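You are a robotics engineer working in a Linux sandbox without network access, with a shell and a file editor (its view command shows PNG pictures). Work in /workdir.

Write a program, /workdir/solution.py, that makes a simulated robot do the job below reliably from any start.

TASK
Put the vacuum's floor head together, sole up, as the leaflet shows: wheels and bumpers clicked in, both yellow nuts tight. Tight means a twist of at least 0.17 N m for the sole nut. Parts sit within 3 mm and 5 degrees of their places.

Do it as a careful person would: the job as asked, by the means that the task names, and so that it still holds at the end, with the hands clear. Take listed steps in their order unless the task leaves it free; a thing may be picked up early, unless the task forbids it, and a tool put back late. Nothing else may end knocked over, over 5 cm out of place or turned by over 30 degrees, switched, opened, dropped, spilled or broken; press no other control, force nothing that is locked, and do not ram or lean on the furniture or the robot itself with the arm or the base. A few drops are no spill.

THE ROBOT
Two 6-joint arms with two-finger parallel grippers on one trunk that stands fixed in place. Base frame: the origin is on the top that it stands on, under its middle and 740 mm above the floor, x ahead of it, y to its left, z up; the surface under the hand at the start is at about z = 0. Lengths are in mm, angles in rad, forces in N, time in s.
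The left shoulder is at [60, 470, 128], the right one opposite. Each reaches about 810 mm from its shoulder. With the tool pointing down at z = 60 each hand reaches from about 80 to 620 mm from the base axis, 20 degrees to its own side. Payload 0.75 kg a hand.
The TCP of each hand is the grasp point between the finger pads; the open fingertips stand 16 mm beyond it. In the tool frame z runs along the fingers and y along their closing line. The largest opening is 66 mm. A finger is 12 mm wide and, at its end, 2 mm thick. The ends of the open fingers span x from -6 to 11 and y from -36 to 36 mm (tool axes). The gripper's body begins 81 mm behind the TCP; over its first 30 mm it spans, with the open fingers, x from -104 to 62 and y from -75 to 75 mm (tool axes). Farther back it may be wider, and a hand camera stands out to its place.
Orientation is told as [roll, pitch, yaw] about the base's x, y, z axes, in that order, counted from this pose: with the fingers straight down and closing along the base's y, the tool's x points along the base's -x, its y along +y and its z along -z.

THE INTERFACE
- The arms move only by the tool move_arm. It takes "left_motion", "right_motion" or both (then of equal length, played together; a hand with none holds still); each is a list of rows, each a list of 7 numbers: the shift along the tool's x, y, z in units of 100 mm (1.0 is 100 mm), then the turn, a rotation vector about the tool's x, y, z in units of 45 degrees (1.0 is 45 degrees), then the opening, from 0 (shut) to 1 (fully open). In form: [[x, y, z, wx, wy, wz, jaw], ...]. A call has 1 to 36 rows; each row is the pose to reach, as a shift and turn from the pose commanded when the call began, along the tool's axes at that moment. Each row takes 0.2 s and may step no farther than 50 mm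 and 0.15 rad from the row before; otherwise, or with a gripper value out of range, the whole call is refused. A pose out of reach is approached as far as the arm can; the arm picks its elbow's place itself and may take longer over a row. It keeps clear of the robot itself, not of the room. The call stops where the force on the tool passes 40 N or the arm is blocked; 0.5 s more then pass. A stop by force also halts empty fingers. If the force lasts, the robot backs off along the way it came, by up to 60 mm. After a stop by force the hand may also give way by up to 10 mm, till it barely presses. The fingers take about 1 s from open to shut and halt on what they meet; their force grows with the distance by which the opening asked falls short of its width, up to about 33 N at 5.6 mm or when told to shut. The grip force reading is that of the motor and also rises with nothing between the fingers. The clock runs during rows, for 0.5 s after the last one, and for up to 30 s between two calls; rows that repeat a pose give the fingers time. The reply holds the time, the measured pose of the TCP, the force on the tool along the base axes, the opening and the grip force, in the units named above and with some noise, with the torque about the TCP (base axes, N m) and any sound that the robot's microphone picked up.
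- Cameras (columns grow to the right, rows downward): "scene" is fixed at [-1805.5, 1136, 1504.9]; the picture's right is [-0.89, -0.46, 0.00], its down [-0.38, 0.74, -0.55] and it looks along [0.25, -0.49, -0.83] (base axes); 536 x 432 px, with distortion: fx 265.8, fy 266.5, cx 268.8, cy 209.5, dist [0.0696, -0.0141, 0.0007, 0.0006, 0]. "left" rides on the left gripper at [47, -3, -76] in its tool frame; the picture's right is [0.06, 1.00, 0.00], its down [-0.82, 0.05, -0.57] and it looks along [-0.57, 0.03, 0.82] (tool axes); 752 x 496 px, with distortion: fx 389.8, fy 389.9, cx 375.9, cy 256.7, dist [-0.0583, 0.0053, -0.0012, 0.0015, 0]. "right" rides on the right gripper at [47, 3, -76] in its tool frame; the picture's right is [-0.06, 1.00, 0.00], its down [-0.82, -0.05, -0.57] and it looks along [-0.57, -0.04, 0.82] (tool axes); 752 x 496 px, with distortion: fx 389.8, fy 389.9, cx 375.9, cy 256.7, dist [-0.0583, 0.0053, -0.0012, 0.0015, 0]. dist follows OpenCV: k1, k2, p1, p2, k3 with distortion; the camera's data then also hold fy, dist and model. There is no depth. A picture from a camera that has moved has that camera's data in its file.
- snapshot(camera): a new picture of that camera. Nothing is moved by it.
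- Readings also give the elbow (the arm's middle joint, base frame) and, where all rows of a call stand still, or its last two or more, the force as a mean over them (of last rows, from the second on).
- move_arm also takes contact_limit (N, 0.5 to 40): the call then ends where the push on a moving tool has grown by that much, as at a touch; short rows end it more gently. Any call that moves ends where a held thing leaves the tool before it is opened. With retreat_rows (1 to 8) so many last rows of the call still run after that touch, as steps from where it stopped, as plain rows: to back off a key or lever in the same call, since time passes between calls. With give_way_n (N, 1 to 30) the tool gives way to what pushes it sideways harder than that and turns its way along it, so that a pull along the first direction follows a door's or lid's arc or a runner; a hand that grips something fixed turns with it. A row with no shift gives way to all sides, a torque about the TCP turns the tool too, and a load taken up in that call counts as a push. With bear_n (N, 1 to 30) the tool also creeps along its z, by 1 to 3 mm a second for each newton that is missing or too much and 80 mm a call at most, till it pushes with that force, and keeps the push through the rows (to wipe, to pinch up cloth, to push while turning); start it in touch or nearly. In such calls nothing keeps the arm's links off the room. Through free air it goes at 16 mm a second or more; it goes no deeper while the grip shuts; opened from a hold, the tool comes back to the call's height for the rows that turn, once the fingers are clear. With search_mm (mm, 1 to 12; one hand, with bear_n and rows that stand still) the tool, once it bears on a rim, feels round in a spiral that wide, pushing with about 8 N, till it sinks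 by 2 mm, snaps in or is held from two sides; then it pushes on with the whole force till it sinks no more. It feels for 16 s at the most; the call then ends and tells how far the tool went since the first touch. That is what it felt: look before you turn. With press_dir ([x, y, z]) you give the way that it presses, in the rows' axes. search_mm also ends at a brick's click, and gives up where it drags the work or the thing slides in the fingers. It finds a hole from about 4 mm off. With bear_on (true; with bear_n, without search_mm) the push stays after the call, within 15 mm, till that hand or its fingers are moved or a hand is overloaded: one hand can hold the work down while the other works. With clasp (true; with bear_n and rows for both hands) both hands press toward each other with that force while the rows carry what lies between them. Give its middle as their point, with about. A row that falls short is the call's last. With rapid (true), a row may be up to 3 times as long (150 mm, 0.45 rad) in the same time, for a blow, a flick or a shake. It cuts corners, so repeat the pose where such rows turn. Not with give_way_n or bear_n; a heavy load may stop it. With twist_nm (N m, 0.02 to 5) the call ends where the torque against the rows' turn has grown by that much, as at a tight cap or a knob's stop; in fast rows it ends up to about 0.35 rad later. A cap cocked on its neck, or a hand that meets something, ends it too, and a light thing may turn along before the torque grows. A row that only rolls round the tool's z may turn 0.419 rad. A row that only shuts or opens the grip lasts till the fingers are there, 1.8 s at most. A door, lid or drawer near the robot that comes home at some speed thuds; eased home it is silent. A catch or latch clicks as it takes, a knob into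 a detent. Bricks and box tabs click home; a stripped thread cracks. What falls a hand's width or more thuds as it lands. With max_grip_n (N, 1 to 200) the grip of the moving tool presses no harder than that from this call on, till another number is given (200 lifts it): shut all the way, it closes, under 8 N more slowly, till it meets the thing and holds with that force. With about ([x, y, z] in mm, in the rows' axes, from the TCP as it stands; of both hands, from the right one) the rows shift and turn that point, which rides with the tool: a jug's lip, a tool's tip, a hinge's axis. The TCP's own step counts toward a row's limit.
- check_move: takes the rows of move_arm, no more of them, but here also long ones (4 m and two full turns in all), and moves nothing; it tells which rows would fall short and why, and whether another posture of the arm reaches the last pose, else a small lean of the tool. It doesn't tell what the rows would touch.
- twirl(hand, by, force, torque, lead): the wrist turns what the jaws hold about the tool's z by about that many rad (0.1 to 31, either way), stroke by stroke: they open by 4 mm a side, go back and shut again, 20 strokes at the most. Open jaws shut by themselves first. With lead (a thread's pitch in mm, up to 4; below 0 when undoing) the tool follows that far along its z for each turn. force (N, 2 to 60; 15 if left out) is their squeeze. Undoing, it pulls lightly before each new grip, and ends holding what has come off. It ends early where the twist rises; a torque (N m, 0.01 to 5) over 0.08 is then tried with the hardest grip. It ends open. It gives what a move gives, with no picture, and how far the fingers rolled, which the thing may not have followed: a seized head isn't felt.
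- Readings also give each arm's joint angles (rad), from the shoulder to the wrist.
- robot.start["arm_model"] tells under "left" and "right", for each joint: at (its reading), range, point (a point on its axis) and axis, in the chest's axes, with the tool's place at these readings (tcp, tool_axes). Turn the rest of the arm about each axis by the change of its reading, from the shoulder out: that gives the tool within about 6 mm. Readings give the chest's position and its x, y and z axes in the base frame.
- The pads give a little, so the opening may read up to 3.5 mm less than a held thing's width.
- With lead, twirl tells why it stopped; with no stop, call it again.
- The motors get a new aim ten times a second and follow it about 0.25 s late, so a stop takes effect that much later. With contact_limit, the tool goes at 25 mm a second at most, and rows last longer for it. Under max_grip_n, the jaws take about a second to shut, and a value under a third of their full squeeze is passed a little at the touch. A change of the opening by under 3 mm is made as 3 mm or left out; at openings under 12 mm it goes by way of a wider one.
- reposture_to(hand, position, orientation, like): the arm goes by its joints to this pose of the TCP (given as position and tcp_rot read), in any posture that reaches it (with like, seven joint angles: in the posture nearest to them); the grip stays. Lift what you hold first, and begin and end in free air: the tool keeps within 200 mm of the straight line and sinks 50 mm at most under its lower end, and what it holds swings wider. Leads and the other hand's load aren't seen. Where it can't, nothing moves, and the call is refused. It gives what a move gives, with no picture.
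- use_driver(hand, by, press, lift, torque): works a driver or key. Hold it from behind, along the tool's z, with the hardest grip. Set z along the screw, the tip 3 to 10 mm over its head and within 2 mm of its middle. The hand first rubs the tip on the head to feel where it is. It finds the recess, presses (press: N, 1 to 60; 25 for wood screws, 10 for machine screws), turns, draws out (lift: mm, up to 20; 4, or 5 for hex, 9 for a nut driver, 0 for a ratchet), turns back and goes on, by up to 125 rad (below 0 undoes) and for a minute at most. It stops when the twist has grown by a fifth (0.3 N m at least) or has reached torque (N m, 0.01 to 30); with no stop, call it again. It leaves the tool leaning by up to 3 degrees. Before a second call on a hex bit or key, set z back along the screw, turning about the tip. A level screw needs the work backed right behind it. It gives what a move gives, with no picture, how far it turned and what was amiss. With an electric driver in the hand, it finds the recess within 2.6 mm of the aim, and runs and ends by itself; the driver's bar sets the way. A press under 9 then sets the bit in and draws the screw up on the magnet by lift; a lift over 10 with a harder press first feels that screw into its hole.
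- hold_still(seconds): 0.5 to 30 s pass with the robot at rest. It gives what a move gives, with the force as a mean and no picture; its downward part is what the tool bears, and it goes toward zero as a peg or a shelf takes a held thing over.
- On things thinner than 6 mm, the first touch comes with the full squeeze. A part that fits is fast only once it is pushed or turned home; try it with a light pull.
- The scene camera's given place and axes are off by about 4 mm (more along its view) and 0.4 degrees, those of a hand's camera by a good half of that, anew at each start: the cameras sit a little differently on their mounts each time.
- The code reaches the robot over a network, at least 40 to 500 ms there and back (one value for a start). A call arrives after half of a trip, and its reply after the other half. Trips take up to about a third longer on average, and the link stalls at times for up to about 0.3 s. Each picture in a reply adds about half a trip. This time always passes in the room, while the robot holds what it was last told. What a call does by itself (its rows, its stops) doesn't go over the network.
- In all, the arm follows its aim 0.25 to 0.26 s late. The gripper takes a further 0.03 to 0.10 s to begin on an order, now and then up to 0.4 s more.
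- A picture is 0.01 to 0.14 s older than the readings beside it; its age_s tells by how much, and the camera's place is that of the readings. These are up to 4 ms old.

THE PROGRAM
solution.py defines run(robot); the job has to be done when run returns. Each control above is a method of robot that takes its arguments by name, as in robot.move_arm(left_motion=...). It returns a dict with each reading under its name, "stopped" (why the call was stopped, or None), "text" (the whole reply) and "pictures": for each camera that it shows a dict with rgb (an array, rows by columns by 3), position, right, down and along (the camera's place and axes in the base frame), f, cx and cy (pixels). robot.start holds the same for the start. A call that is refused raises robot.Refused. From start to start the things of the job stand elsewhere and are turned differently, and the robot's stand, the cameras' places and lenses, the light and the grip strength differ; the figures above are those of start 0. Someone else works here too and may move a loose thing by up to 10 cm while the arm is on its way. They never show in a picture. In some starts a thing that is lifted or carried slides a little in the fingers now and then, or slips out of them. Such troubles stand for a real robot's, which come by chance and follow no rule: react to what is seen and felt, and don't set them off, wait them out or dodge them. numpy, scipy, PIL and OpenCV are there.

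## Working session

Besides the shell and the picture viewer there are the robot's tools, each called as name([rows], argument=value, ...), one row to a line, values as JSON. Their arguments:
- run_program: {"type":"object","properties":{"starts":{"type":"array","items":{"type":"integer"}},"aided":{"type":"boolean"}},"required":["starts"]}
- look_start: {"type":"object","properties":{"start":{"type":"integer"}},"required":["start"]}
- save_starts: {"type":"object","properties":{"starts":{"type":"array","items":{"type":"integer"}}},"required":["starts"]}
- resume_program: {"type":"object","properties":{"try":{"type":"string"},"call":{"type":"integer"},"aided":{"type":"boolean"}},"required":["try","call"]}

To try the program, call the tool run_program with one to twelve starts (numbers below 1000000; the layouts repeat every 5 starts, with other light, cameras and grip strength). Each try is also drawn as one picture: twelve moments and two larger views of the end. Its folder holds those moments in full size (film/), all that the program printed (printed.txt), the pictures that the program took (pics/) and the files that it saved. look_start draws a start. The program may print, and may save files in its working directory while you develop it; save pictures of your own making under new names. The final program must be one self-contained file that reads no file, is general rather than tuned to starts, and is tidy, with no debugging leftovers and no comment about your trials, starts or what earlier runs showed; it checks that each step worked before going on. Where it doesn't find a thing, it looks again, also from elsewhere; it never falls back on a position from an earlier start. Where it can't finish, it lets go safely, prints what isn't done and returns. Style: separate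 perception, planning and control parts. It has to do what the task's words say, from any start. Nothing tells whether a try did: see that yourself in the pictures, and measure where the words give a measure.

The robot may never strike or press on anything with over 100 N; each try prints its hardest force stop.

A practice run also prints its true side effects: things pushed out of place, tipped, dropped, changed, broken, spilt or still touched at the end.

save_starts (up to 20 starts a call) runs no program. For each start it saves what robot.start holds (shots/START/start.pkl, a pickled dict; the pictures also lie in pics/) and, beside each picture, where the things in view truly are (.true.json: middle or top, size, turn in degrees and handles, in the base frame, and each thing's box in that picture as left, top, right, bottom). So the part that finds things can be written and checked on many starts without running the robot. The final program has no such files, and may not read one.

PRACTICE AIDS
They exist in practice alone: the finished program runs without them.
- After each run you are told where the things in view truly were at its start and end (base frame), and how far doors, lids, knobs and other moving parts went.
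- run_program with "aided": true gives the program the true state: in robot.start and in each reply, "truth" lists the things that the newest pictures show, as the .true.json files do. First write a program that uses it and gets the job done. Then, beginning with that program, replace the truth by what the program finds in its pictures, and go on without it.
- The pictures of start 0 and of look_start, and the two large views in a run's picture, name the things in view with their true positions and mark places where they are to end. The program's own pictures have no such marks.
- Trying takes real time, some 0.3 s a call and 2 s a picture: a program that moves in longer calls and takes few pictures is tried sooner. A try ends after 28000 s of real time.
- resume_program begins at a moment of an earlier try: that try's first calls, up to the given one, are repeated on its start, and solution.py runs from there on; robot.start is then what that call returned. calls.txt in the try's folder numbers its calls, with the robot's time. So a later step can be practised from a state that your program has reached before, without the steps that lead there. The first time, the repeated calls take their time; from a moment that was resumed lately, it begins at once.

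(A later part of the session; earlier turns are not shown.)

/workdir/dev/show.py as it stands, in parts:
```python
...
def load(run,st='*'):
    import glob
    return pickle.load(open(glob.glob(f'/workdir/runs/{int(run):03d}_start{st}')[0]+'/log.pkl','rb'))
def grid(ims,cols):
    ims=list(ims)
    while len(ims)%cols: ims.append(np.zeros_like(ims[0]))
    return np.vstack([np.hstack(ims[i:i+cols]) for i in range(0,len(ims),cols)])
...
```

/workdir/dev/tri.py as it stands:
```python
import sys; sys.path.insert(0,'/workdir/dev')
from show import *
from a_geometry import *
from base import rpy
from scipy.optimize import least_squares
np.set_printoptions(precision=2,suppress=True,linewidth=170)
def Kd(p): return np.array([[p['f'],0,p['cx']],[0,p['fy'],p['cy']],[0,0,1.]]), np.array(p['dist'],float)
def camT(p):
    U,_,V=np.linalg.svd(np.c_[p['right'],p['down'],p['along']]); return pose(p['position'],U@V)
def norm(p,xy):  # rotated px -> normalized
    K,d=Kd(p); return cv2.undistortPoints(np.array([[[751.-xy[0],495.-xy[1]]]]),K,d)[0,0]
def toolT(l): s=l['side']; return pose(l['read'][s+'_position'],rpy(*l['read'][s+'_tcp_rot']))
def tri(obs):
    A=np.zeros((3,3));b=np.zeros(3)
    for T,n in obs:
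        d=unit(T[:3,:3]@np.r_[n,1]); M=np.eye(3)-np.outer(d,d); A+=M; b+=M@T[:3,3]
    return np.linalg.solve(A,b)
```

```bash
cd /workdir && cat src/c_picture.py && cat dev/mfit.py
```

```text
# ======================================================================================
# Perception: pictures, and the fitting of known shapes to their edges
# ======================================================================================

class Picture:
    """One picture of a hand camera. Poses here are told in the camera's axes."""

    def __init__(self, data):
        self.rgb = np.ascontiguousarray(data["rgb"], np.float32)
        self.focal = np.array([data["f"], data.get("fy", data["f"])], float)
        self.centre = np.array([data["cx"], data["cy"]], float)
        self.distortion = np.array(data.get("dist", np.zeros(5)), float)
        self.size = np.array(self.rgb.shape[1::-1])
        self.screens = []
        smooth = cv2.GaussianBlur(self.rgb, (0, 0), 0.8)
        self.slopes = [cv2.Sobel(smooth, cv2.CV_32F, 1 - k, k) / 8 for k in (0, 1)]
        self.colours = cv2.GaussianBlur(self.rgb, (0, 0), 1.3)
        grain = np.median(np.linalg.norm(self.slopes[0][::3, ::3], axis=2))
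        self.faint = 0.4 + 1.5 * grain + 0.025 * cv2.GaussianBlur(self.rgb.mean(2), (0, 0), 3)
        self._edge_maps = None

    def project(self, points):
        x, y = (points[..., :2] / np.maximum(points[..., 2:], 1.0)).clip(-1.6, 1.6).T
        k1, k2, p1, p2, k3 = self.distortion
        r2 = x * x + y * y
        gain = 1 + r2 * (k1 + r2 * (k2 + r2 * k3))
        bent = [x * gain + 2 * p1 * x * y + p2 * (r2 + 2 * x * x), y * gain + p1 * (r2 + 2 * y * y) + 2 * p2 * x * y]
        return np.array(bent).T * self.focal + self.centre

    def rays(self, pixels):
        flat = (np.asarray(pixels, float).reshape(-1, 1, 2) - self.centre) / self.focal
        flat = cv2.undistortPoints(flat, np.eye(3), self.distortion)[:, 0]
        return unit(np.c_[flat, np.ones(len(flat))])

    def shows(self, points, screens=()):
        """Which points lie within the frame and behind neither the fingers nor the given shapes."""
        pixels = self.project(points)
        shown = (points[:, 2] > 20) & ((pixels > 3) & (pixels < self.size - 4)).all(1)
        for shape, place in [*self.screens, *screens]:
            if shown.any():
                back = inverse(place)
                shown[shown] = ~shape.hides(back[:3, 3], apply(back, points[shown]))
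        return shown

    @staticmethod
    def sample(image, pixels):
        pixels = pixels.astype(np.float32)
        return cv2.remap(image, pixels[..., 0], pixels[..., 1], cv2.INTER_LINEAR)

    def edge_maps(self):
        """For eight directions: how clearly an edge of that direction passes near each pixel."""
        if self._edge_maps is None:
            gx, gy = self.slopes
            xx, xy, yy = (gx * gx).sum(2), (gx * gy).sum(2), (gy * gy).sum(2)
            direction = 0.5 * np.arctan2(2 * xy, xx - yy)
            clarity = (xx + yy) / (xx + yy + 4 * self.faint ** 2)
            maps = [clarity * np.cos(direction - k * np.pi / 8) ** 12 for k in range(8)]
            maps = [cv2.GaussianBlur(cv2.dilate(m.astype(np.float32), np.ones((3, 3))), (0, 0), 1.2) for m in maps]
            self._edge_maps = np.array([m - 0.7 * cv2.blur(m, (21, 21)) for m in maps])
        return self._edge_maps

    def edges_near(self, pixels, normals, reach, keep=4):
        """Distances along the normals to the clearest edges, and their clarity from 0 to 1."""
        steps = np.arange(-reach - 1, reach + 2)
        tangents = normals[:, ::-1] * (1, -1)
        line = pixels[:, None] + steps[None, :, None] * normals[:, None]
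        gx, gy = (sum(self.sample(slope, line + side * tangents[:, None]) for side in (-1.5, 0, 1.5)) / 3
                  for slope in self.slopes)
        across = np.linalg.norm(gx * normals[:, :1, None] + gy * normals[:, 1:, None], axis=2)
        along = np.linalg.norm(gx * tangents[:, :1, None] + gy * tangents[:, 1:, None], axis=2)[:, 1:-1]
        before, peak, after = across[:, :-2], across[:, 1:-1], across[:, 2:]
        faint = self.sample(self.faint.astype(np.float32), line[:, 1:-1]) + 1e-3
        clarity = peak ** 2 / (peak ** 2 + faint ** 2) * (0.5 + 0.5 * peak / (peak + 4 * faint))
        clarity *= (peak > before) & (peak >= after) & (along < 0.6 * peak) & (peak > 0.5 * faint)
        where = steps[1:-1] + (0.5 * (after - before) / np.maximum(2 * peak - before - after, 1e-6)).clip(-0.5, 0.5)
        best = np.argsort(-clarity, axis=1)[:, :keep]
        return np.take_along_axis(where, best, 1), np.take_along_axis(clarity, best, 1)


class Outline:
    """The edge points that a shape at some pose would show in a picture."""

    def __init__(self, picture, shape, place, screens=()):
        self.picture = picture
        chosen = shape.seen_from(inverse(place)[:3, 3])
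        self.chosen = chosen[picture.shows(apply(place, shape.points[chosen]), screens)]
        self.points, self.tangents = shape.points[self.chosen], shape.tangents[self.chosen]
        self.lengths = shape.lengths[self.chosen]
        self.pixels, self.normals, self.weights = self.drawn(place)

    def drawn(self, place):
        pixels = self.picture.project(apply(place, self.points))
        run = (self.picture.project(apply(place, self.points + 0.1 * self.tangents)) - pixels) * 10
        weights = np.minimum(np.linalg.norm(run, axis=1) * self.lengths / 5, 1.5)
        return pixels, unit(run)[:, ::-1] * (1, -1), weights

    def shifts(self, place):
        """How far each point has moved across its edge at another pose, in pixels."""
        return ((self.picture.project(apply(place, self.points)) - self.pixels) * self.normals).sum(1)

    def rates(self, place):
        here = self.shifts(place)
        return np.array([(self.shifts(nudged(place, step)) - here) / 1e-4 for step in 1e-4 * np.eye(6)]).T


class Fit:
    """A shape's pose fitted to a picture, starting from a guess with a covariance."""

    def __init__(self, picture, shape, guess, spread, start, screens=(), widths=(3.0, 1.5, 0.8)):
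        self.place, self.match, self.amount = start, 0.0, 0.0
        self.information, self.pull = np.zeros((6, 6)), np.zeros(6)
        belief = np.linalg.inv(spread)
        for width in widths:
            outline = Outline(picture, shape, self.place, screens)
            if outline.weights.sum() < 6:
                self.match = 0.0
                break
            where, clarity = picture.edges_near(outline.pixels, outline.normals, int(3 * width) + 1)
            rates = outline.rates(self.place)
            for _ in range(8):
                gaps = where - outline.shifts(self.place)[:, None]
                likeness = clarity * np.exp(-0.5 * (gaps / width) ** 2)
                shares = clarity * likeness / (likeness.sum(1, keepdims=True) + 0.15)
                shares *= outline.weights[:, None] / (1.2 + 0.4 * width) ** 2
                self.information = rates.T @ (rates * shares.sum(1, keepdims=True))
                pull = rates.T @ (shares * gaps).sum(1)
                step = np.linalg.solve(self.information + belief, pull + belief @ offset(self.place, guess))
                self.place = nudged(self.place, step)
                self.pull = pull - self.information @ step
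            self.amount = outline.weights.sum()
            self.match = outline.weights @ (clarity * np.exp(-0.5 * (gaps / 1.2) ** 2)).max(1) / self.amount
        away = offset(guess, self.place)
        self.surprise = away @ belief @ away
        self.merit = self.match * self.amount / (self.amount + 10) - 0.003 * self.surprise


def likely_poses(picture, shape, guess, spread, screens, count):
    """Scans the poses that the covariance allows; gives the few whose outline meets most edges."""
    outline = Outline(picture, shape, guess, screens)
    if len(outline.points) < 8:
        return []
    random = np.random.default_rng(0)
    some = random.permutation(len(outline.points))[:260]
    middle = outline.points.mean(0)
    tries = [guess] + [nudged(guess, step) for step in random.multivariate_normal(np.zeros(6), spread, 60)]
    moves = np.array([outline.drawn(place)[0][some] for place in tries]) - outline.pixels[some]
    reach = int(np.clip(3.2 * moves.mean(1).std(0).max(), 6, 70))
    warp = (moves - moves.mean(1, keepdims=True)).std()
    maps = np.pad(picture.edge_maps(), ((0, 0), (reach, reach), (reach, reach)))
    windows = np.lib.stride_tricks.sliding_window_view(maps, (2 * reach + 1,) * 2, axis=(1, 2))[..., ::2, ::2]
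    found = []
    for place, move in zip(tries[:int(np.clip(4 * warp ** 2, 1, 61))], moves):
        pixels, normals, weights = (values[some] for values in outline.drawn(place))
        columns, rows = (pixels - move.mean(0)).round().astype(int).clip(0, picture.size - 1).T
        directions = (np.arctan2(normals[:, 1], normals[:, 0]) * 8 / np.pi).round().astype(int) % 8
        scores = np.tensordot(weights.astype(np.float32), windows[directions, rows, columns], 1) / weights.sum()
        peaks = np.argwhere(scores == cv2.dilate(scores, np.ones((5, 5))))
        for row, column in sorted(peaks, key=lambda at: -scores[tuple(at)])[:3]:
            centre = apply(place, middle)
            goal = picture.project(centre) - move.mean(0) + (2 * column - reach, 2 * row - reach)
            swing = pose(axes=turn(np.cross(unit(centre), picture.rays(goal)[0])))
            found.append((scores[row, column], pose(apply(swing, centre) - centre) @ place))
    chosen = []
    for _, place in sorted(found, key=lambda item: -item[0]):
        pixels = outline.drawn(place)[0]
        if len(chosen) < count and all(np.abs(pixels - other).mean() > 2.5 for _, other in chosen):
            chosen.append((place, pixels))
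    return [place for place, _ in chosen]


def fit_shape(picture, shape, guess, spread, screens=(), count=3):
    starts = [guess] + likely_poses(picture, shape, guess, spread, screens, count)
    best = max((Fit(picture, shape, guess, spread, start, screens) for start in starts), key=lambda fit: fit.merit)
    again = Fit(picture, shape, guess, spread, best.place, screens, widths=(2.5, 1.5, 1.0, 0.8))
    return again if again.merit > best.merit - 0.005 else best


from tri import *
exec(open('/workdir/dev/c_picture_old.py').read())
def finger(s,m=0.9):
    y=lambda v:s*v
    blade=Solid([(x,y(v),z) for x,v,z in [(-0.5-m,-m,15+m),(11+m,-m,15+m),(11+m,2+m,15+m),(-0.5-m,2+m,15+m),(-14-m,0,-62),(-14-m,40,-62),(10,6,-45),(21+m,7,-39),(21+m,14,-39),(24,40,-62)]])
    root=Solid([(x,y(v),z) for v in (10,60) for x,z in [(8,-44),(19,-38),(23,-43),(27,-52),(25,-62),(-15,-62)]])
    return Shape([blade,root])
FING=[finger(1),finger(-1)]
def mkpic(l):
    P=Picture(l['pic']); M=inverse(camT(l['pic']))@toolT(l); g=l['read'][l['side']+'_finger_gap']
    P.screens=[(FING[0],M@pose((0,g/2,0))),(FING[1],M@pose((0,-g/2,0)))]
    P.cam=camT(l['pic']); return P
def draw(P,items,scale=1,crop=None,size=None):
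    im=bright(P.rgb[...,::-1].astype(np.uint8))
    os=[Outline(P,s,T) for s,T in items]
    if crop is not None:
        c=np.median(os[0].pixels,0) if crop is True else P.project(apply(items[0][1],np.array(crop,float)))
        A=np.array([[-scale,0,size[0]/2+scale*c[0]],[0,-scale,size[1]/2+scale*c[1]]])
    else:
        size=(int(752*scale),int(496*scale)); A=np.array([[-scale,0,751*scale],[0,-scale,495*scale]],float)
    im=cv2.warpAffine(im,A,size,flags=cv2.INTER_CUBIC)
    for o in os:
        for q in o.pixels@A[:,:2].T+A[:,2]: cv2.circle(im,(int(q[0]*16),int(q[1]*16)),8 if scale<2 else 14,(0,255,0),-1,cv2.LINE_AA,4)
    return im
def bundle(make,par,free,views,iters=(3,2,1.5,1,0.8),verbose=True,sig=2.0):
    """views: list of [Picture, place, guess, spread]"""
    par=dict(par)
    for width in iters:
        sh=Shape(*make(**par))
        def allc(p):
            s,h=make(**p); return [x.corners for x in s]+[ring(c,r,sides=16) for c,r,n in h]
        C=allc(par); s,h=make(**par)
        segs=[(k,e[0],e[1]) for k,x in enumerate(s) if x.outlined for e,_ in x.edges]+[(len(s)+k,i,(i-1)%16) for k in range(len(h)) for i in range(16)]
        ends=lambda C:(np.array([C[k][i] for k,i,j in segs]),np.array([C[k][j] for k,i,j in segs]))
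        A,B=ends(C); own=[];ts=[]
        for p,tg in zip(sh.points,sh.tangents):
            t=(((p-A)*(B-A)).sum(1)/((B-A)**2).sum(1)).clip(0,1); d=np.linalg.norm(A+t[:,None]*(B-A)-p,axis=1)+1-abs(unit(B-A)@tg); k=d.argmin(); own.append(k); ts.append(t[k])
        ts=np.array(ts)[:,None]; dP=[]
        for f in free:
            a,b=ends(allc({**par,f:par[f]+0.01})); dP.append(((a-A)[own]*(1-ts)+(b-B)[own]*ts)/0.01)
        n=len(free); dat=[]
        for P,T,g,S in views:
            o=Outline(P,sh,T); w,c=P.edges_near(o.pixels,o.normals,int(3*width)+1)
            Jp=np.array([((P.project(apply(T,o.points+0.01*d[o.chosen]))-o.pixels)*o.normals).sum(1)/0.01 for d in dP]).T.reshape(len(w),n)
            dat.append((o,w,c,np.c_[Jp,o.rates(T)]))
        x=np.zeros(n+6*len(views))
        for it in range(12):
            H=np.zeros((len(x),)*2); b=np.zeros(len(x)); H[:n,:n]=np.eye(n)/sig**2; b[:n]=-x[:n]/sig**2; ms=[]
            for v,((P,T,g,S),(o,w,c,J)) in enumerate(zip(views,dat)):
                ix=np.r_[:n,n+6*v:n+6*v+6]; gaps=w-(J@x[ix])[:,None]
                lk=c*np.exp(-.5*(gaps/width)**2); sw=c*lk/(lk.sum(1,keepdims=True)+.15)*o.weights[:,None]/2
                H[np.ix_(ix,ix)]+=J.T@(J*sw.sum(1,keepdims=True)); b[ix]+=J.T@(sw*gaps).sum(1)
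                Si=np.linalg.inv(S); H[np.ix_(ix[n:],ix[n:])]+=Si; b[ix[n:]]+=Si@(offset(T,g)-x[ix[n:]])
                ms.append(o.weights@(c*np.exp(-.5*(gaps/1.2)**2)).max(1)/o.weights.sum())
            x+=np.linalg.solve(H,b)
        for k,f in enumerate(free): par[f]+=x[k]
        for v in range(len(views)): views[v][1]=nudged(views[v][1],x[n+6*v:n+6*v+6])
    sd=np.sqrt(np.diag(np.linalg.inv(H)))
    if verbose: print(', '.join(f'{f}={par[f]:.2f}({sd[k]:.2f})' for k,f in enumerate(free))); print('match',np.array(ms))
    return par
def camspread(T,t=6,r=3):
    # uncertainty of camera pose (about a point 90mm ahead) -> object's axes
    J=np.array([offset(T,pose((0,0,90))@nudged(np.eye(4),e*1e-4)@pose((0,0,-90))@T)/1e-4 for e in np.eye(6)]).T
    return J@np.diag([t**2]*3+[(r*DEG)**2]*3)@J.T
def shell(t=4,wo=29,wi=26,H=30,L=130,e=114,rear=86,l0=82,l1=130,lf=44,lt=4,p0=91,p1=121,py=37.5,ph=19,pr=3,pc=2,sx=53,sy=65,br=10,bh=17,sh=35,sr=3,sc=2,
          k0=99,k1=102,kw=13,kh=9,f0=95,f1=100,f2=120,f3=125,fy=65,fw=13,fs=3.5,fb=22,fh=32,fc=2.5,fd=3,nr=16,nz=20,ne=115,He=30):
    S=[box((-L,L),(-wo,rear),(0,t)),box((-L,L),(-wo,-wi),(t,H)),box((-L,L),(wi,wo),(t,H)),turned((0,0,nz),[(wo,nr),(ne,nr)],1)]
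    for s in (1,-1):
        S+=[box((s*e,s*L),(-wi,wi),(t,H)),box((s*l0,s*l1),(-lf,-wo),(0,lt)),box((s*k0,s*k1),(-wi,wi),(t,kh))]
        S+=[box((s*k1,s*e),(q*kw,q*wi),(t,kh)) for q in (1,-1)]
        S+=[turned((s*p,-py,0),[(lt,pr),(ph-1.5,pr),(ph,pc)],sides=16) for p in (p0,p1)]
        S+=[turned((s*sx,sy,0),[(t,br),(bh,br)]),turned((s*sx,sy,0),[(bh,sr),(sh-1.5,sr),(sh,sc)],sides=16)]
        for xs in ((s*f0,s*f1),(s*f2,s*f3)):
            S+=[box(xs,(fy-fs,fy+fs),(t,fb))]
            S+=[slab(xs,[(fy+q*y,z) for y,z in [(fs,t),(fw,t),(fw,fh),(fs+fc,fh),(fs,fh-fd)]]) for q in (1,-1)]
    return S,[]
import inspect
def defaults(f): return {k:float(v.default) for k,v in inspect.signature(f).parameters.items()}
def block(a=6,b=12,h=29,s=5,sb=14,c=2,d=3,fc=1.2,fh=2):
    S=[Solid([(x*(a-k),y*(b-k),z) for x in(1,-1) for y in(1,-1) for k,z in((fc,0),(0,fh),(0,sb))])]
    S+=[slab((-a,a),[(q*y,z) for y,z in [(s,sb),(b,sb),(b,h),(s+c,h),(s,h-d)]]) for q in(1,-1)]
    return S,[]
def wheel(R=18,w=7.5,c=2,rc=16,hr=10,hw=8.5,ar=3,al=16):
    return [turned((0,0,0),[(-w,rc),(-w+c,R),(w-c,R),(w,rc)],0,32),turned((0,0,0),[(-hw,hr),(hw,hr)],0),turned((0,0,0),[(-al,ar),(al,ar)],0,16)],[]
def roll(r=11,l=96,ar=4,al=112):
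    return [turned((0,0,0),[(-l,r),(l,r)],0),turned((0,0,0),[(-al,ar),(al,ar)],0,16)],[]
def bumper(a=24,b=7,h=24,p=15,r=3.4):
    return [box((-a,a),(-b,b),(0,h))],[((s*p,0,h),r,EZ) for s in(1,-1)]
def nut(r=12,h=14):
    return [turned((0,0,0),[(0,r),(h,r)])],[]
def plate(L=130,wo=30,wf=30,t=5,y0=19,y1=15,wx=98,ra=30,r0=17,r1=28,rh=8,tx=52,tw=12,ty=77,tb=-14,tt=-10,lg0=31,lg1=35,lt=0,hy=65,hr=3.6):
    S=[box((-L,L),(-wf,-y0),(0,t)),box((-L,L),(y1,wo),(0,t)),box((-ra,ra),(r0,r1),(t,rh))]
    for s in(1,-1):
        S+=[box((s*wx,s*L),(-y0,y1),(0,t)),box((s*tx-tw,s*tx+tw),(lg0,ty),(tb,tt)),box((s*tx-tw,s*tx+tw),(lg0,lg1),(tt,lt))]
    return S,[((s*tx,hy,tt),hr,EZ) for s in(1,-1)]
```

```bash
cd /workdir && cat dev/show.py dev/tri.py dev/kin.py dev/base2.py; cat solution.py | head -80
```

```text
import sys,pickle,cv2,numpy as np
def load(run,st='*'):
    import glob
    return pickle.load(open(glob.glob(f'/workdir/runs/{int(run):03d}_start{st}')[0]+'/log.pkl','rb'))
def grid(ims,cols):
    ims=list(ims)
    while len(ims)%cols: ims.append(np.zeros_like(ims[0]))
    return np.vstack([np.hstack(ims[i:i+cols]) for i in range(0,len(ims),cols)])
def bright(im,g=0.65): return (255*(im/255.)**g).astype(np.uint8)
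if __name__=='__main__':
    L=load(sys.argv[1]); cols=int(sys.argv[2]); sc=float(sys.argv[3]); ims=[]
    for i in map(int,sys.argv[4:]):
        im=bright(np.ascontiguousarray(L[i]['pic']['rgb'][::-1,::-1,::-1]))
        im=cv2.resize(im,None,fx=sc,fy=sc,interpolation=cv2.INTER_AREA)
        cv2.putText(im,f"{i} {L[i]['tag']}",(4,14),0,0.45,(0,255,255),1); ims.append(im)
    cv2.imwrite('/workdir/v/a.png',grid(ims,cols))
import sys; sys.path.insert(0,'/workdir/dev')
from show import *
from a_geometry import *
from base import rpy
from scipy.optimize import least_squares
np.set_printoptions(precision=2,suppress=True,linewidth=170)
def Kd(p): return np.array([[p['f'],0,p['cx']],[0,p['fy'],p['cy']],[0,0,1.]]), np.array(p['dist'],float)
def camT(p):
    U,_,V=np.linalg.svd(np.c_[p['right'],p['down'],p['along']]); return pose(p['position'],U@V)
def norm(p,xy):  # rotated px -> normalized
    K,d=Kd(p); return cv2.undistortPoints(np.array([[[751.-xy[0],495.-xy[1]]]]),K,d)[0,0]
def toolT(l): s=l['side']; return pose(l['read'][s+'_position'],rpy(*l['read'][s+'_tcp_rot']))
def tri(obs):
    A=np.zeros((3,3));b=np.zeros(3)
    for T,n in obs:
        d=unit(T[:3,:3]@np.r_[n,1]); M=np.eye(3)-np.outer(d,d); A+=M; b+=M@T[:3,3]
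    return np.linalg.solve(A,b)
from tri import *
AM=pickle.load(open('/workdir/shots/0/start.pkl','rb'))['arm_model']
IDX=[0,1,3,4,5,6]
def fk(side,q,frames=False):
    m=AM[side]; T=pose((0,0,128)); F=[]
    for k,a in zip(IDX,q):
        p=np.array(m['point'][k]); ax=unit(m['axis'][k]); F.append((apply(T,p),T[:3,:3]@ax))
        T=T@pose(p)@pose(axes=turn(ax*(a-m['at'][k])))@pose(-p)
    U,_,V=np.linalg.svd(np.array(m['tool_axes']).T)
    T=T@pose(m['tcp'],U@V)
    return (T,F) if frames else T
def jac(side,q):
    T,F=fk(side,q,True)
    return np.array([np.r_[np.cross(a,T[:3,3]-p),a] for p,a in F]).T
def ik(side,T,q):
    q=np.array(q,float)
    for _ in range(12):
        A=fk(side,q); q+=np.linalg.solve(jac(side,q),np.r_[T[:3,3]-A[:3,3],turn_vector(T[:3,:3]@A[:3,:3].T)]).clip(-.3,.3)
    return q
def qread(l): return np.array(l['read'][l['side']+'_joint angles'])[IDX]
import pickle
IDX=[0,1,3,4,5,6]
def rpy(r,p,y): return Rotation.from_euler('xyz',[r,p,y]).as_matrix()@FINGERS_DOWN
LOG=[]
def dump(): pickle.dump(LOG, open('log.pkl','wb'))
class Arm:
    def __init__(s,robot,side):
        s.robot,s.side=robot,side; s.m=robot.start['arm_model'][side]; s.take(robot.start); s.C=pose(s.T[:3,3],FINGERS_DOWN); s.jaw=1.0
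    def take(s,r):
        s.r=r; s.T=pose(r[s.side+'_position'],rpy(*r[s.side+'_tcp_rot'])); s.q=s.ik(s.T,np.array(r[s.side+'_joint angles'])[IDX])
    def fk(s,q,frames=False):
        m=s.m; T=pose((0,0,128)); F=[]
        for k,a in zip(IDX,q):
            p=np.array(m['point'][k]); ax=unit(m['axis'][k]); F.append((apply(T,p),T[:3,:3]@ax))
            T=T@pose(p)@pose(axes=turn(ax*(a-m['at'][k])))@pose(-p)
        U,_,V=np.linalg.svd(np.array(m['tool_axes']).T); T=T@pose(m['tcp'],U@V)
        return (T,F) if frames else T
    def jac(s,q):
        T,F=s.fk(q,True); return np.array([np.r_[np.cross(a,T[:3,3]-p),a] for p,a in F]).T
    def ik(s,T,q=None):
        q=np.array(s.q if q is None else q,float)
        for _ in range(30):
            A=s.fk(q); d=np.linalg.solve(s.jac(q),np.r_[T[:3,3]-A[:3,3],turn_vector(T[:3,:3]@A[:3,:3].T)]); q+=d.clip(-.3,.3)
            if abs(d).max()<1e-6: break
        return q
    def play(s,Ts,**kw):
        rows=[list(offset(s.C,T)/([100]*3+[np.pi/4]*3))+[s.jaw] for T in Ts]
        s.take(s.robot.move_arm(**{s.side+'_motion':rows},**kw)); s.C=Ts[-1]
    def go(s,T,n=None,**kw):
        d=offset(s.C,T); n=n or int(max(np.linalg.norm(d[:3])/30,np.linalg.norm(d[3:])/.12))+1
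        s.play([nudged(s.C,d*k/n) for k in range(1,n+1)],**kw)
    def rec(s,tag,pic=False,**kw):
        e=dict(tag=tag,side=s.side,C=s.C,T=s.T,q=s.q,qc=s.ik(s.C),read={k:v for k,v in s.r.items() if k not in('pictures','truth')},**kw)
        if pic:
            r=s.robot.snapshot(camera=s.side); e.update(pic=r['pictures'][s.side],truth=r.get('truth'))
        LOG.append(e)
import numpy as np
import cv2
from scipy.spatial import ConvexHull
from scipy.spatial.transform import Rotation


# ======================================================================================
# Geometry: poses are 4 x 4 matrices, lengths are in mm
# ======================================================================================

DEG = np.pi / 180
EX, EY, EZ = np.eye(3)
FINGERS_DOWN = np.diag([-1.0, 1.0, -1.0])


def unit(v):
    v = np.asarray(v, float)
    return v / np.maximum(np.linalg.norm(v, axis=-1, keepdims=True), 1e-12)


def wrap(angle, period=2 * np.pi):
    return (angle + period / 2) % period - period / 2


def turn(vector):
    return Rotation.from_rotvec(vector).as_matrix()


def turn_vector(matrix):
    return Rotation.from_matrix(matrix[:3, :3]).as_rotvec()


def pose(position=(0, 0, 0), axes=None):
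    result = np.eye(4)
    result[:3, 3] = position
    if axes is not None:
        result[:3, :3] = axes
    return result


def flat_pose(x, y, z, yaw=0.0):
    return pose((x, y, z), turn(EZ * yaw))


def inverse(a):
    return pose(-a[:3, :3].T @ a[:3, 3], a[:3, :3].T)


def apply(a, points):
    return np.asarray(points, float) @ a[:3, :3].T + a[:3, 3]


def heading(a):
    return np.arctan2(a[1, 0], a[0, 0])


def nudged(a, step):
    """The pose a, shifted by step[:3] and turned by step[3:] in its own axes."""
    return a @ pose(step[:3], turn(step[3:]))


def offset(a, b):
    """The step that nudges a to b."""
    between = inverse(a) @ b
    return np.r_[between[:3, 3], turn_vector(between)]


def angle_between(u, v):
    return np.arccos(np.clip(unit(u) @ unit(v), -1, 1))


class Solid:
    """A convex body, given by its corners."""

    def __init__(self, corners, outlined=True):
        self.corners = np.asarray(corners, float)
        self.outlined = outlined
        hull = ConvexHull(self.corners)
        self.planes = np.unique(hull.equations.round(5), axis=0)
        self.middle = (self.corners.min(0) + self.corners.max(0)) / 2
```

```bash
cd /workdir && cat > /tmp/m.py <<'E'
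import sys; sys.path.insert(0,'dev')
from show import *
ims=[]
for s in range(10):
    d=pickle.load(open(f'shots/{s}/start.pkl','rb'))
    print(s,[np.round(d[k]).tolist() for k in ('left_position','right_position')],np.round(d['left_tcp_rot'],2),np.round(d['right_tcp_rot'],2), d['chest position'])
    if s<6:
      for c in ('left','right'):
        im=np.ascontiguousarray(d['pictures'][c]['rgb'][::-1,::-1,::-1]); im=cv2.resize(im,None,fx=.66,fy=.66,interpolation=cv2.INTER_AREA); cv2.putText(im,f'{s} {c}',(4,14),0,.5,(0,255,255)); ims.append(im)
cv2.imwrite('v/a.png',grid(ims,4))
print(d.keys()); print({k:v for k,v in d['pictures']['left'].items() if k!='rgb'}); print(d['arm_model'])
E
python3 /tmp/m.py; cat shots/0/pics/*left*.true.json | head -c 2500
```

```text
0 [[301.0, 291.0, 332.0], [290.0, -10.0, 215.0]] [ 0.  0. -0.] [-0.01  0.01  0.  ] [-0.2, -0.1, 128.0]
1 [[316.0, 276.0, 309.0], [289.0, -20.0, 215.0]] [0.   0.01 0.  ] [-0.01  0.01  0.  ] [0.1, 0.1, 127.9]
2 [[324.0, 266.0, 282.0], [289.0, -18.0, 215.0]] [0.01 0.01 0.  ] [-0.01  0.01  0.  ] [-0.1, -0.0, 127.9]
3 [[364.0, 350.0, 257.0], [290.0, -24.0, 258.0]] [0.01 0.01 0.  ] [-0.01  0.01  0.  ] [0.1, -0.1, 127.9]
4 [[277.0, 222.0, 303.0], [290.0, -15.0, 215.0]] [0.01 0.01 0.  ] [-0.01  0.01  0.  ] [0.2, -0.0, 127.7]
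5 [[425.0, 376.0, 248.0], [352.0, -41.0, 215.0]] [ 0.    0.01 -0.  ] [-0.01  0.01  0.  ] [0.0, -0.1, 127.9]
6 [[388.0, 457.0, 276.0], [289.0, -21.0, 215.0]] [0.   0.01 0.  ] [-0.01  0.01  0.  ] [-0.0, 0.0, 128.1]
7 [[389.0, 382.0, 271.0], [350.0, -58.0, 240.0]] [0.   0.01 0.  ] [-0.01  0.01  0.  ] [0.0, 0.1, 128.0]
8 [[360.0, 427.0, 287.0], [289.0, -18.0, 215.0]] [0.   0.01 0.  ] [-0.01  0.01  0.  ] [-0.0, -0.2, 128.0]
9 [[287.0, 305.0, 330.0], [290.0, -3.0, 215.0]] [0.   0.01 0.  ] [-0.01  0.01  0.  ] [-0.0, 0.1, 128.0]
dict_keys(['stopped', 'text', 'time', 'left_position', 'left_tcp_rot', 'left_wrist_force', 'left_ft_torque', 'left_finger_gap', 'left_gripper_force', 'left_joint angles', 'left_elbow', 'right_position', 'right_tcp_rot', 'right_wrist_force', 'right_ft_torque', 'right_finger_gap', 'right_gripper_force', 'right_joint angles', 'right_elbow', 'chest position', 'chest axes', 'pictures', 'arm_model'])
{'position': array([240.4, 303.5, 405.7]), 'right': array([-0.0597,  0.9982,  0.0055]), 'down': array([0.8198, 0.0459, 0.5709]), 'along': array([ 0.5695,  0.0387, -0.8211]), 'f': 389.8, 'cx': 375.9, 'cy': 256.7, 'fy': 389.9, 'dist': array([-0.0583,  0.0053, -0.0012,  0.0015,  0.    ]), 'model': 'radial', 'age_s': 0.032}
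{'left': {'at': [0.62814, -0.20159, 0.0, 1.44653, 0.0, 1.90607, 0.62779], 'range': [[-3.05433, 3.05433], [-1.81514, 1.22173], [0.0, 0.0], [0.03491, 3.10669], [-3.05433, 3.05433], [-1.8326, 2.19911], [-3.05433, 3.05433]], 'point': [[60.0, 470.0, -48.0], [60.0, 470.0, 0.0], [60.0, 470.0, 0.0], [58.6, 471.0, 305.9], [211.9, 359.7, 369.9], [288.5, 304.0, 401.9], [287.7, 304.6, 297.2]], 'axis': [[0.0, 0.0, -1.0], [0.5877, 0.8091, 0.0], [0.0, 0.0, 0.0], [0.5877, 0.8091, 0.0], [-0.7665, 0.5568, -0.3201], [0.5877, 0.8091, 0.0001], [0.0076, -0.0056, 1.0]], 'slides': [False, False, False, False, False, False, False], 'tcp': [287.1, 305.1, 202.2], 'tool_axes': [[-1.0, -0.0005, 0.0068], [-0.0004, 1.0, 0.0056], [-0.0068, 0.0056, -1.0]]}, 'right': {'at': [1.11247, 0.7004, 0.0, 0.54629, 0.0007, 1.91044, 1.1102], 'range': [[-3.05433, 3.05433], [-1.81514, 1.22173], [0.0, 0.0], [0.03491, 3.10669], [-3.05433, 3.05433], [-1.8326, 2.19911], [-3.05433, 3.05433]], 'point': [[60.0, -470.0, -48.0], [60.0, -470.0, 0.0], [60.0, -470.0, 0.0], [165.7, -255.8, 191.0], [249.6, -85.8, 254.7], [291.6, -0.8, 286.6], [290.8, -2.2, 181.8]], 'axis': [[0.0, 0.0, 1.0], [-0.8968, 0.4425, 0.0], [0.0, 0.0, 0.0], [-0.8968, 0.4425, 0.0], [0.4195, 0.8501, 0.3185], [-0.8969, 0.4423, 0.0006], [-0.0074, -0.0136, -0.9999]], 'slides': [False, False, False, False, False, False, False], 'tcp': [290.2, -3.5, 86.9], 'tool_axes': [[-1.0, -0.0016, 0.0066], [-0.0016, 0.9999, -0.0136], [-0.0066, -0.0136, -0.9999]]}}
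{"time_s": 0.0, "things": [{"name": "floor head shell", "centre": [162.0, -5.0, 18.0], "size": [260.0, 159.0, 36.0], "yaw": -88.0, "tilt": 0, "foot_top_z": [0.0, 36.0]}, {"name": "brush roll", "centre": [141.0, 234.0, 26.0], "size": [224.0, 31.0, 31.0], "yaw": 3.0, "tilt": 9, "foot_top_z": [8.0, 44.0]}, {"name": "sole plate", "centre": [164.0, -252.0, 19.0], "size": [260.0, 107.0, 22.0], "yaw": 0.0, "tilt": 0, "foot_top_z": [8.0, 30.0]}, {"name": "rubber bumper", "centre": [247.0, 318.0, 16.0], "size": [48.0, 14.0, 24.0], "yaw": -87.0, "tilt": 0, "foot_top_z": [4.0, 28.0]}, {"name": "floor head leaflet", "centre": [464.0, 52.0, 133.0], "size": [420.0, 193.0, 265.0], "yaw": -85.0, "tilt": 0, "foot_top_z": [0.0, 265.0], "box": [-16, 72, 325, 429]}, {"name": "yellow tea towel", "centre": [454.0, 401.0, 28.0], "corners": [[392.0, 325.0, 1.0], [453.0, 292.0, 40.0], [473.0, 569.0, 1.0], [457.0, 562.0, 1.0]], "top_z": 80.0, "own_corners": [[438.0, 371.0, 1.0], [396.0, 317.0, 8.0], [480.0, 339.0, 1.0], [473.0, 569.0, 1.0]], "lies_open": 0.21, "box": [345, 132, 521, 277]}, {"name": "sole plate tray", "centre": [164.0, -271.0, 11.0], "size": [190.0, 290.0, 22.0], "yaw": -90.0, "tilt": 0, "foot_top_z": [0.0, 22.0]}, {"name": "brush roll tray", "centre": [139.0, 278.0, 15.0], "size": [170.0, 290.0, 29.0], "yaw": -87.0, "tilt": 0, "foot_top_z": [0.0, 29.0], "box": [259, -16, 462, 23]}, {"name": "orange t-shirt", "centre": [424.0, -354.0, 35.0], "corners": [[330.0, -407.0, 4.0], [494.0, -434.0, 14.0], [528.0, -317.0, 2.0], [382.0, -245.0, 4.0]], "top_z": 119.0, "own_corners": [[322.0, -374.0, 2.0], [415.0, -390.0, 2.0], [498.0, -423.0, 3.0], [388.0, -259.0, 1.0]], "lies_open": 0.23, "neck": [527.0, -322.0, 9.0]}]}
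```

View /workdir/v/a.png

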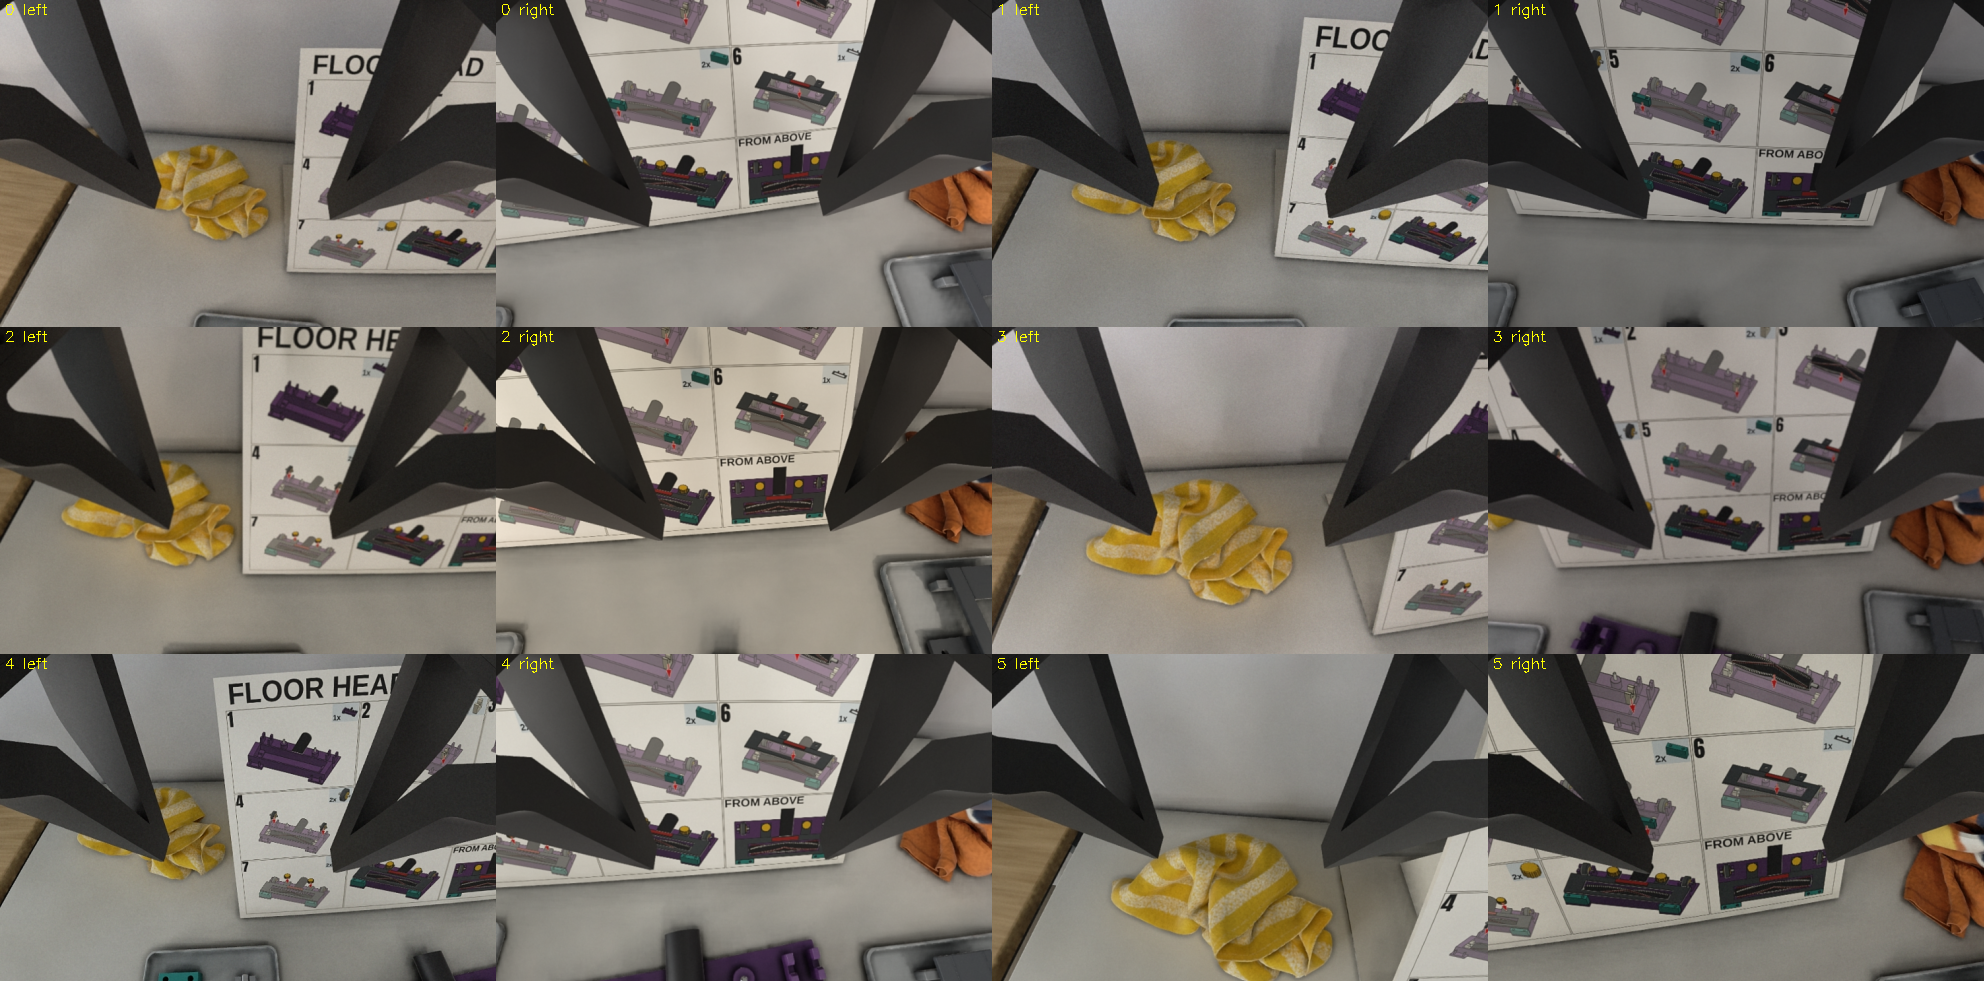

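```bash
cd /workdir && python3 dev/show.py 4 4 0.66 0 1 2 3 4 5 6 7 8 9 10 11 12 13 && python3 - <<'E'
import sys; sys.path.insert(0,'dev')
from show import *
for i,l in enumerate(load(4)):
    s=l['side']; print(i,l['tag'],s,np.round(l['read'][s+'_position']),np.round(np.degrees(l['read'][s+'_tcp_rot'])))
E
```

```text
0  right [281. -38. 221.] [ -1. -34.   1.]
1  right [298.  18. 235.] [  1. -35.  -0.]
2  right [300.  31. 141.] [  1. -35.  -1.]
3  right [123.   3. 187.] [-2. 15. -1.]
4  right [161.  -0. 107.] [-1.  0.  0.]
5  right [159. -58. 103.] [-0.  1. 89.]
6  right [ 162. -258.  168.] [ 0. 15.  1.]
7  right [ 160. -259.  121.] [ 0. -0. 89.]
8  left [299. 142. 233.] [ -1. -35.   0.]
9  left [300. 140. 145.] [ -0. -35.   0.]
10  left [142. 267. 168.] [ 1. 14. -0.]
11  left [141. 270. 119.] [  0.   1. -89.]
12  left [161.  64. 110.] [  0.   0. -90.]
13  left [162.   2. 109.] [  -0.    1. -178.]
```

View /workdir/v/a.png

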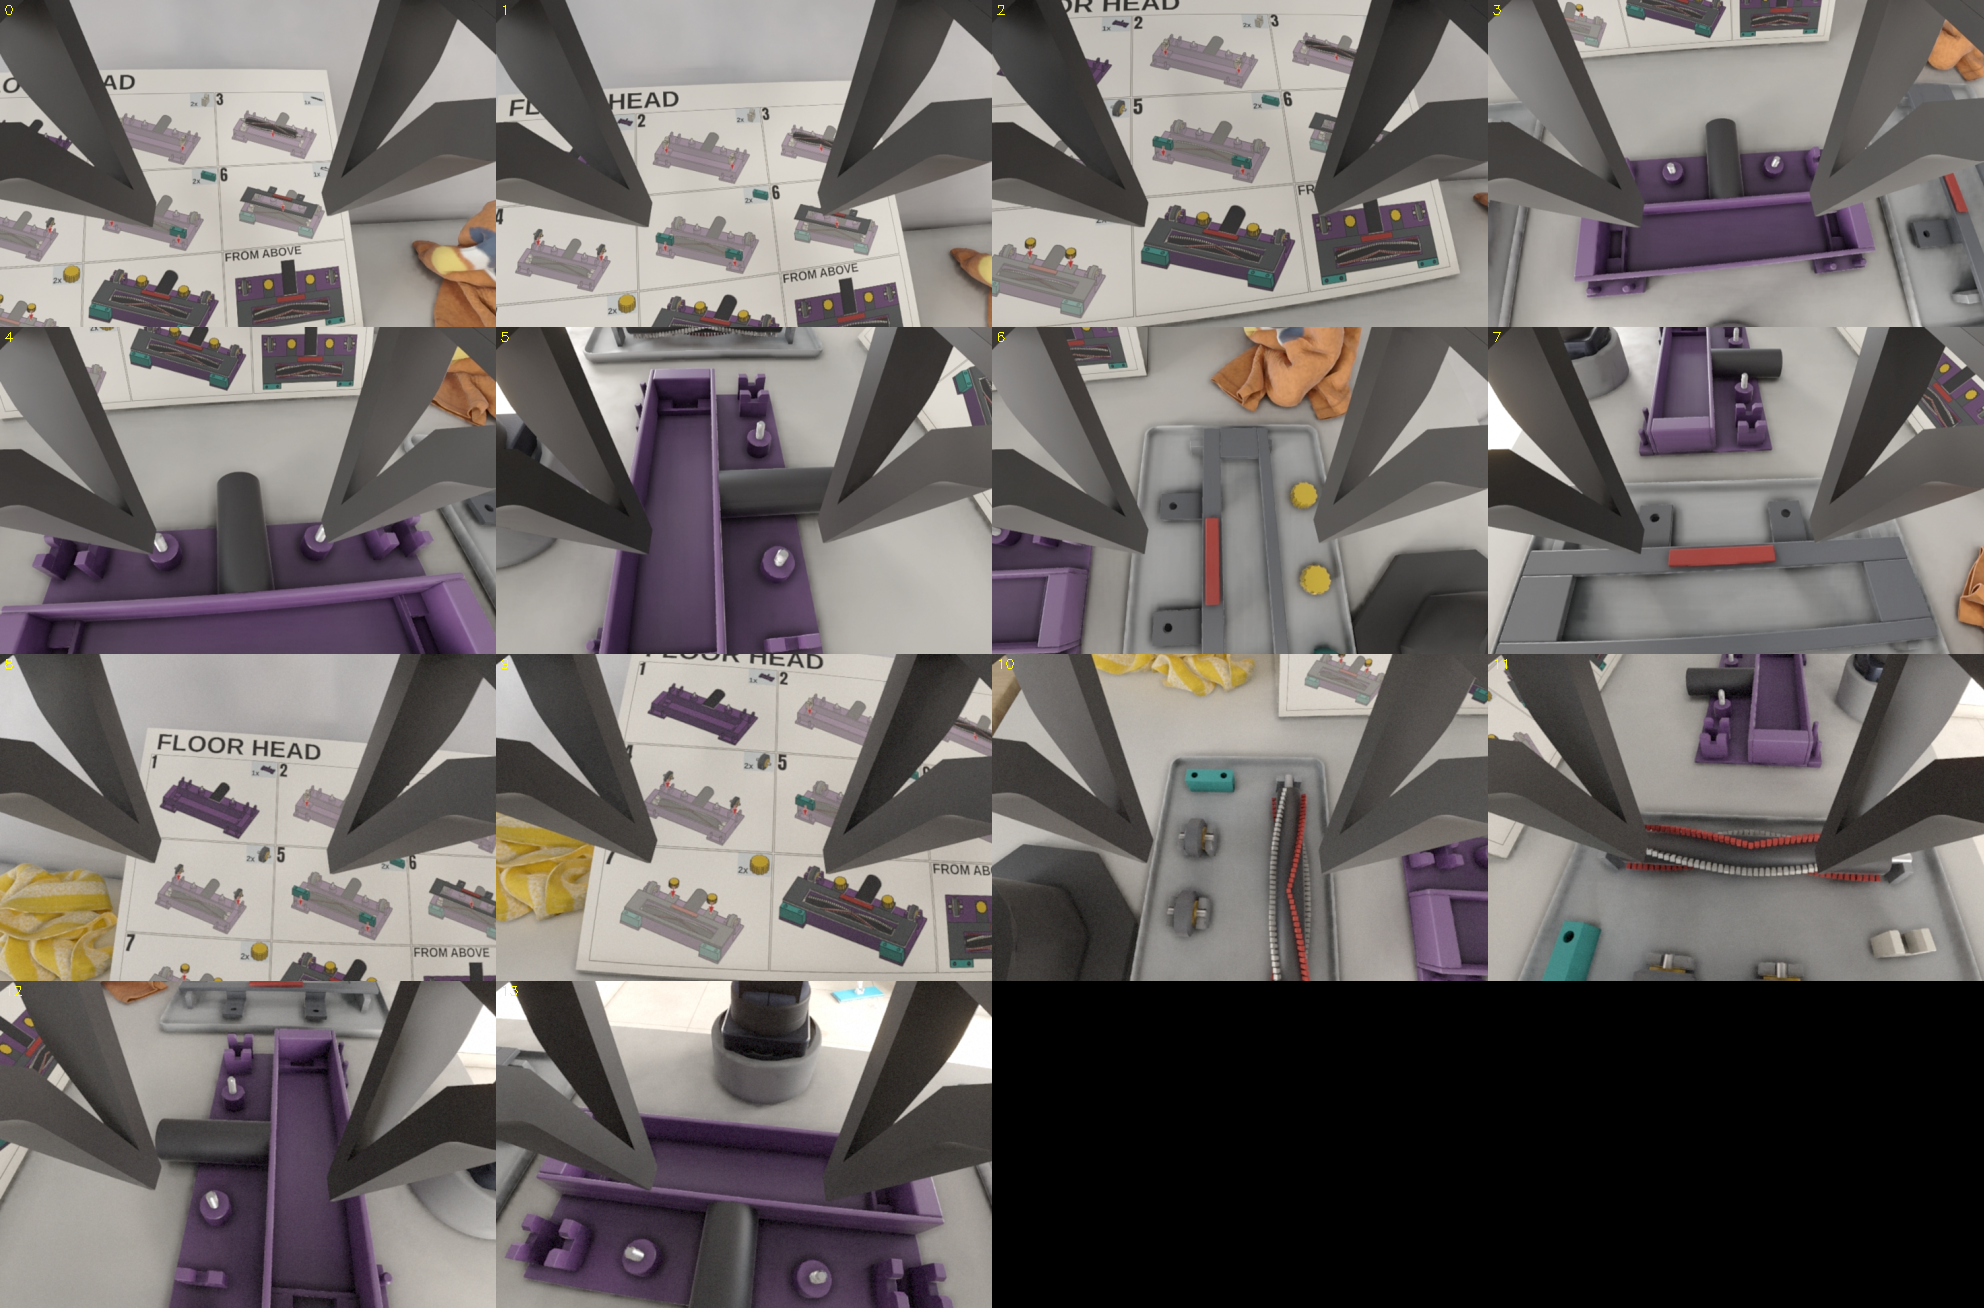

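```bash
cd /workdir && python3 dev/show.py 5 4 0.66 11 13 16 19 26 28 29 31 33 35 39 41 && python3 - <<'E'
import sys; sys.path.insert(0,'dev')
from show import *
L=load(5)
for i in (11,13,16,19,26,28,29,31,33,35,39,41):
    l=L[i];s=l['side']; print(i,l['tag'],s,np.round(l['read'][s+'_position']),np.round(np.degrees(l['read'][s+'_tcp_rot'])),l['read'][s+'_finger_gap'])
print(L[0].keys())
E
```

```text
11 plate right [ 206. -237.   59.] [ 1. -1. -0.] 66.0
13 plate right [ 161. -210.   72.] [  0.   1. -85.] 66.0
16 nut right [ 225. -331.   45.] [  1.   1. -85.] 66.0
19 bumper right [  65. -339.   60.] [-1. -1. 89.] 66.0
26 roll left [228. 242.  73.] [ 0. -0.  0.] 66.0
28 roll left [136. 186. 150.] [ 0. -2. 85.] 66.0
29 wheel left [178. 297.  70.] [ 0. -1. 85.] 66.0
31 wheel left [180. 322.  66.] [  0.   0. -90.] 66.0
33 block left [ 59. 306.  67.] [  -1.    0. -180.] 66.0
35 block left [ 36. 283.  67.] [-1. -0. 70.] 66.0
39 jaw left [329. 122. 122.] [  0. -10.  -0.] 46.0
41 jaw left [330. 122. 122.] [  0. -10.   0.] 13.0
dict_keys(['tag', 'side', 'pic', 'truth', 'read', 'cp', 'cR'])
```

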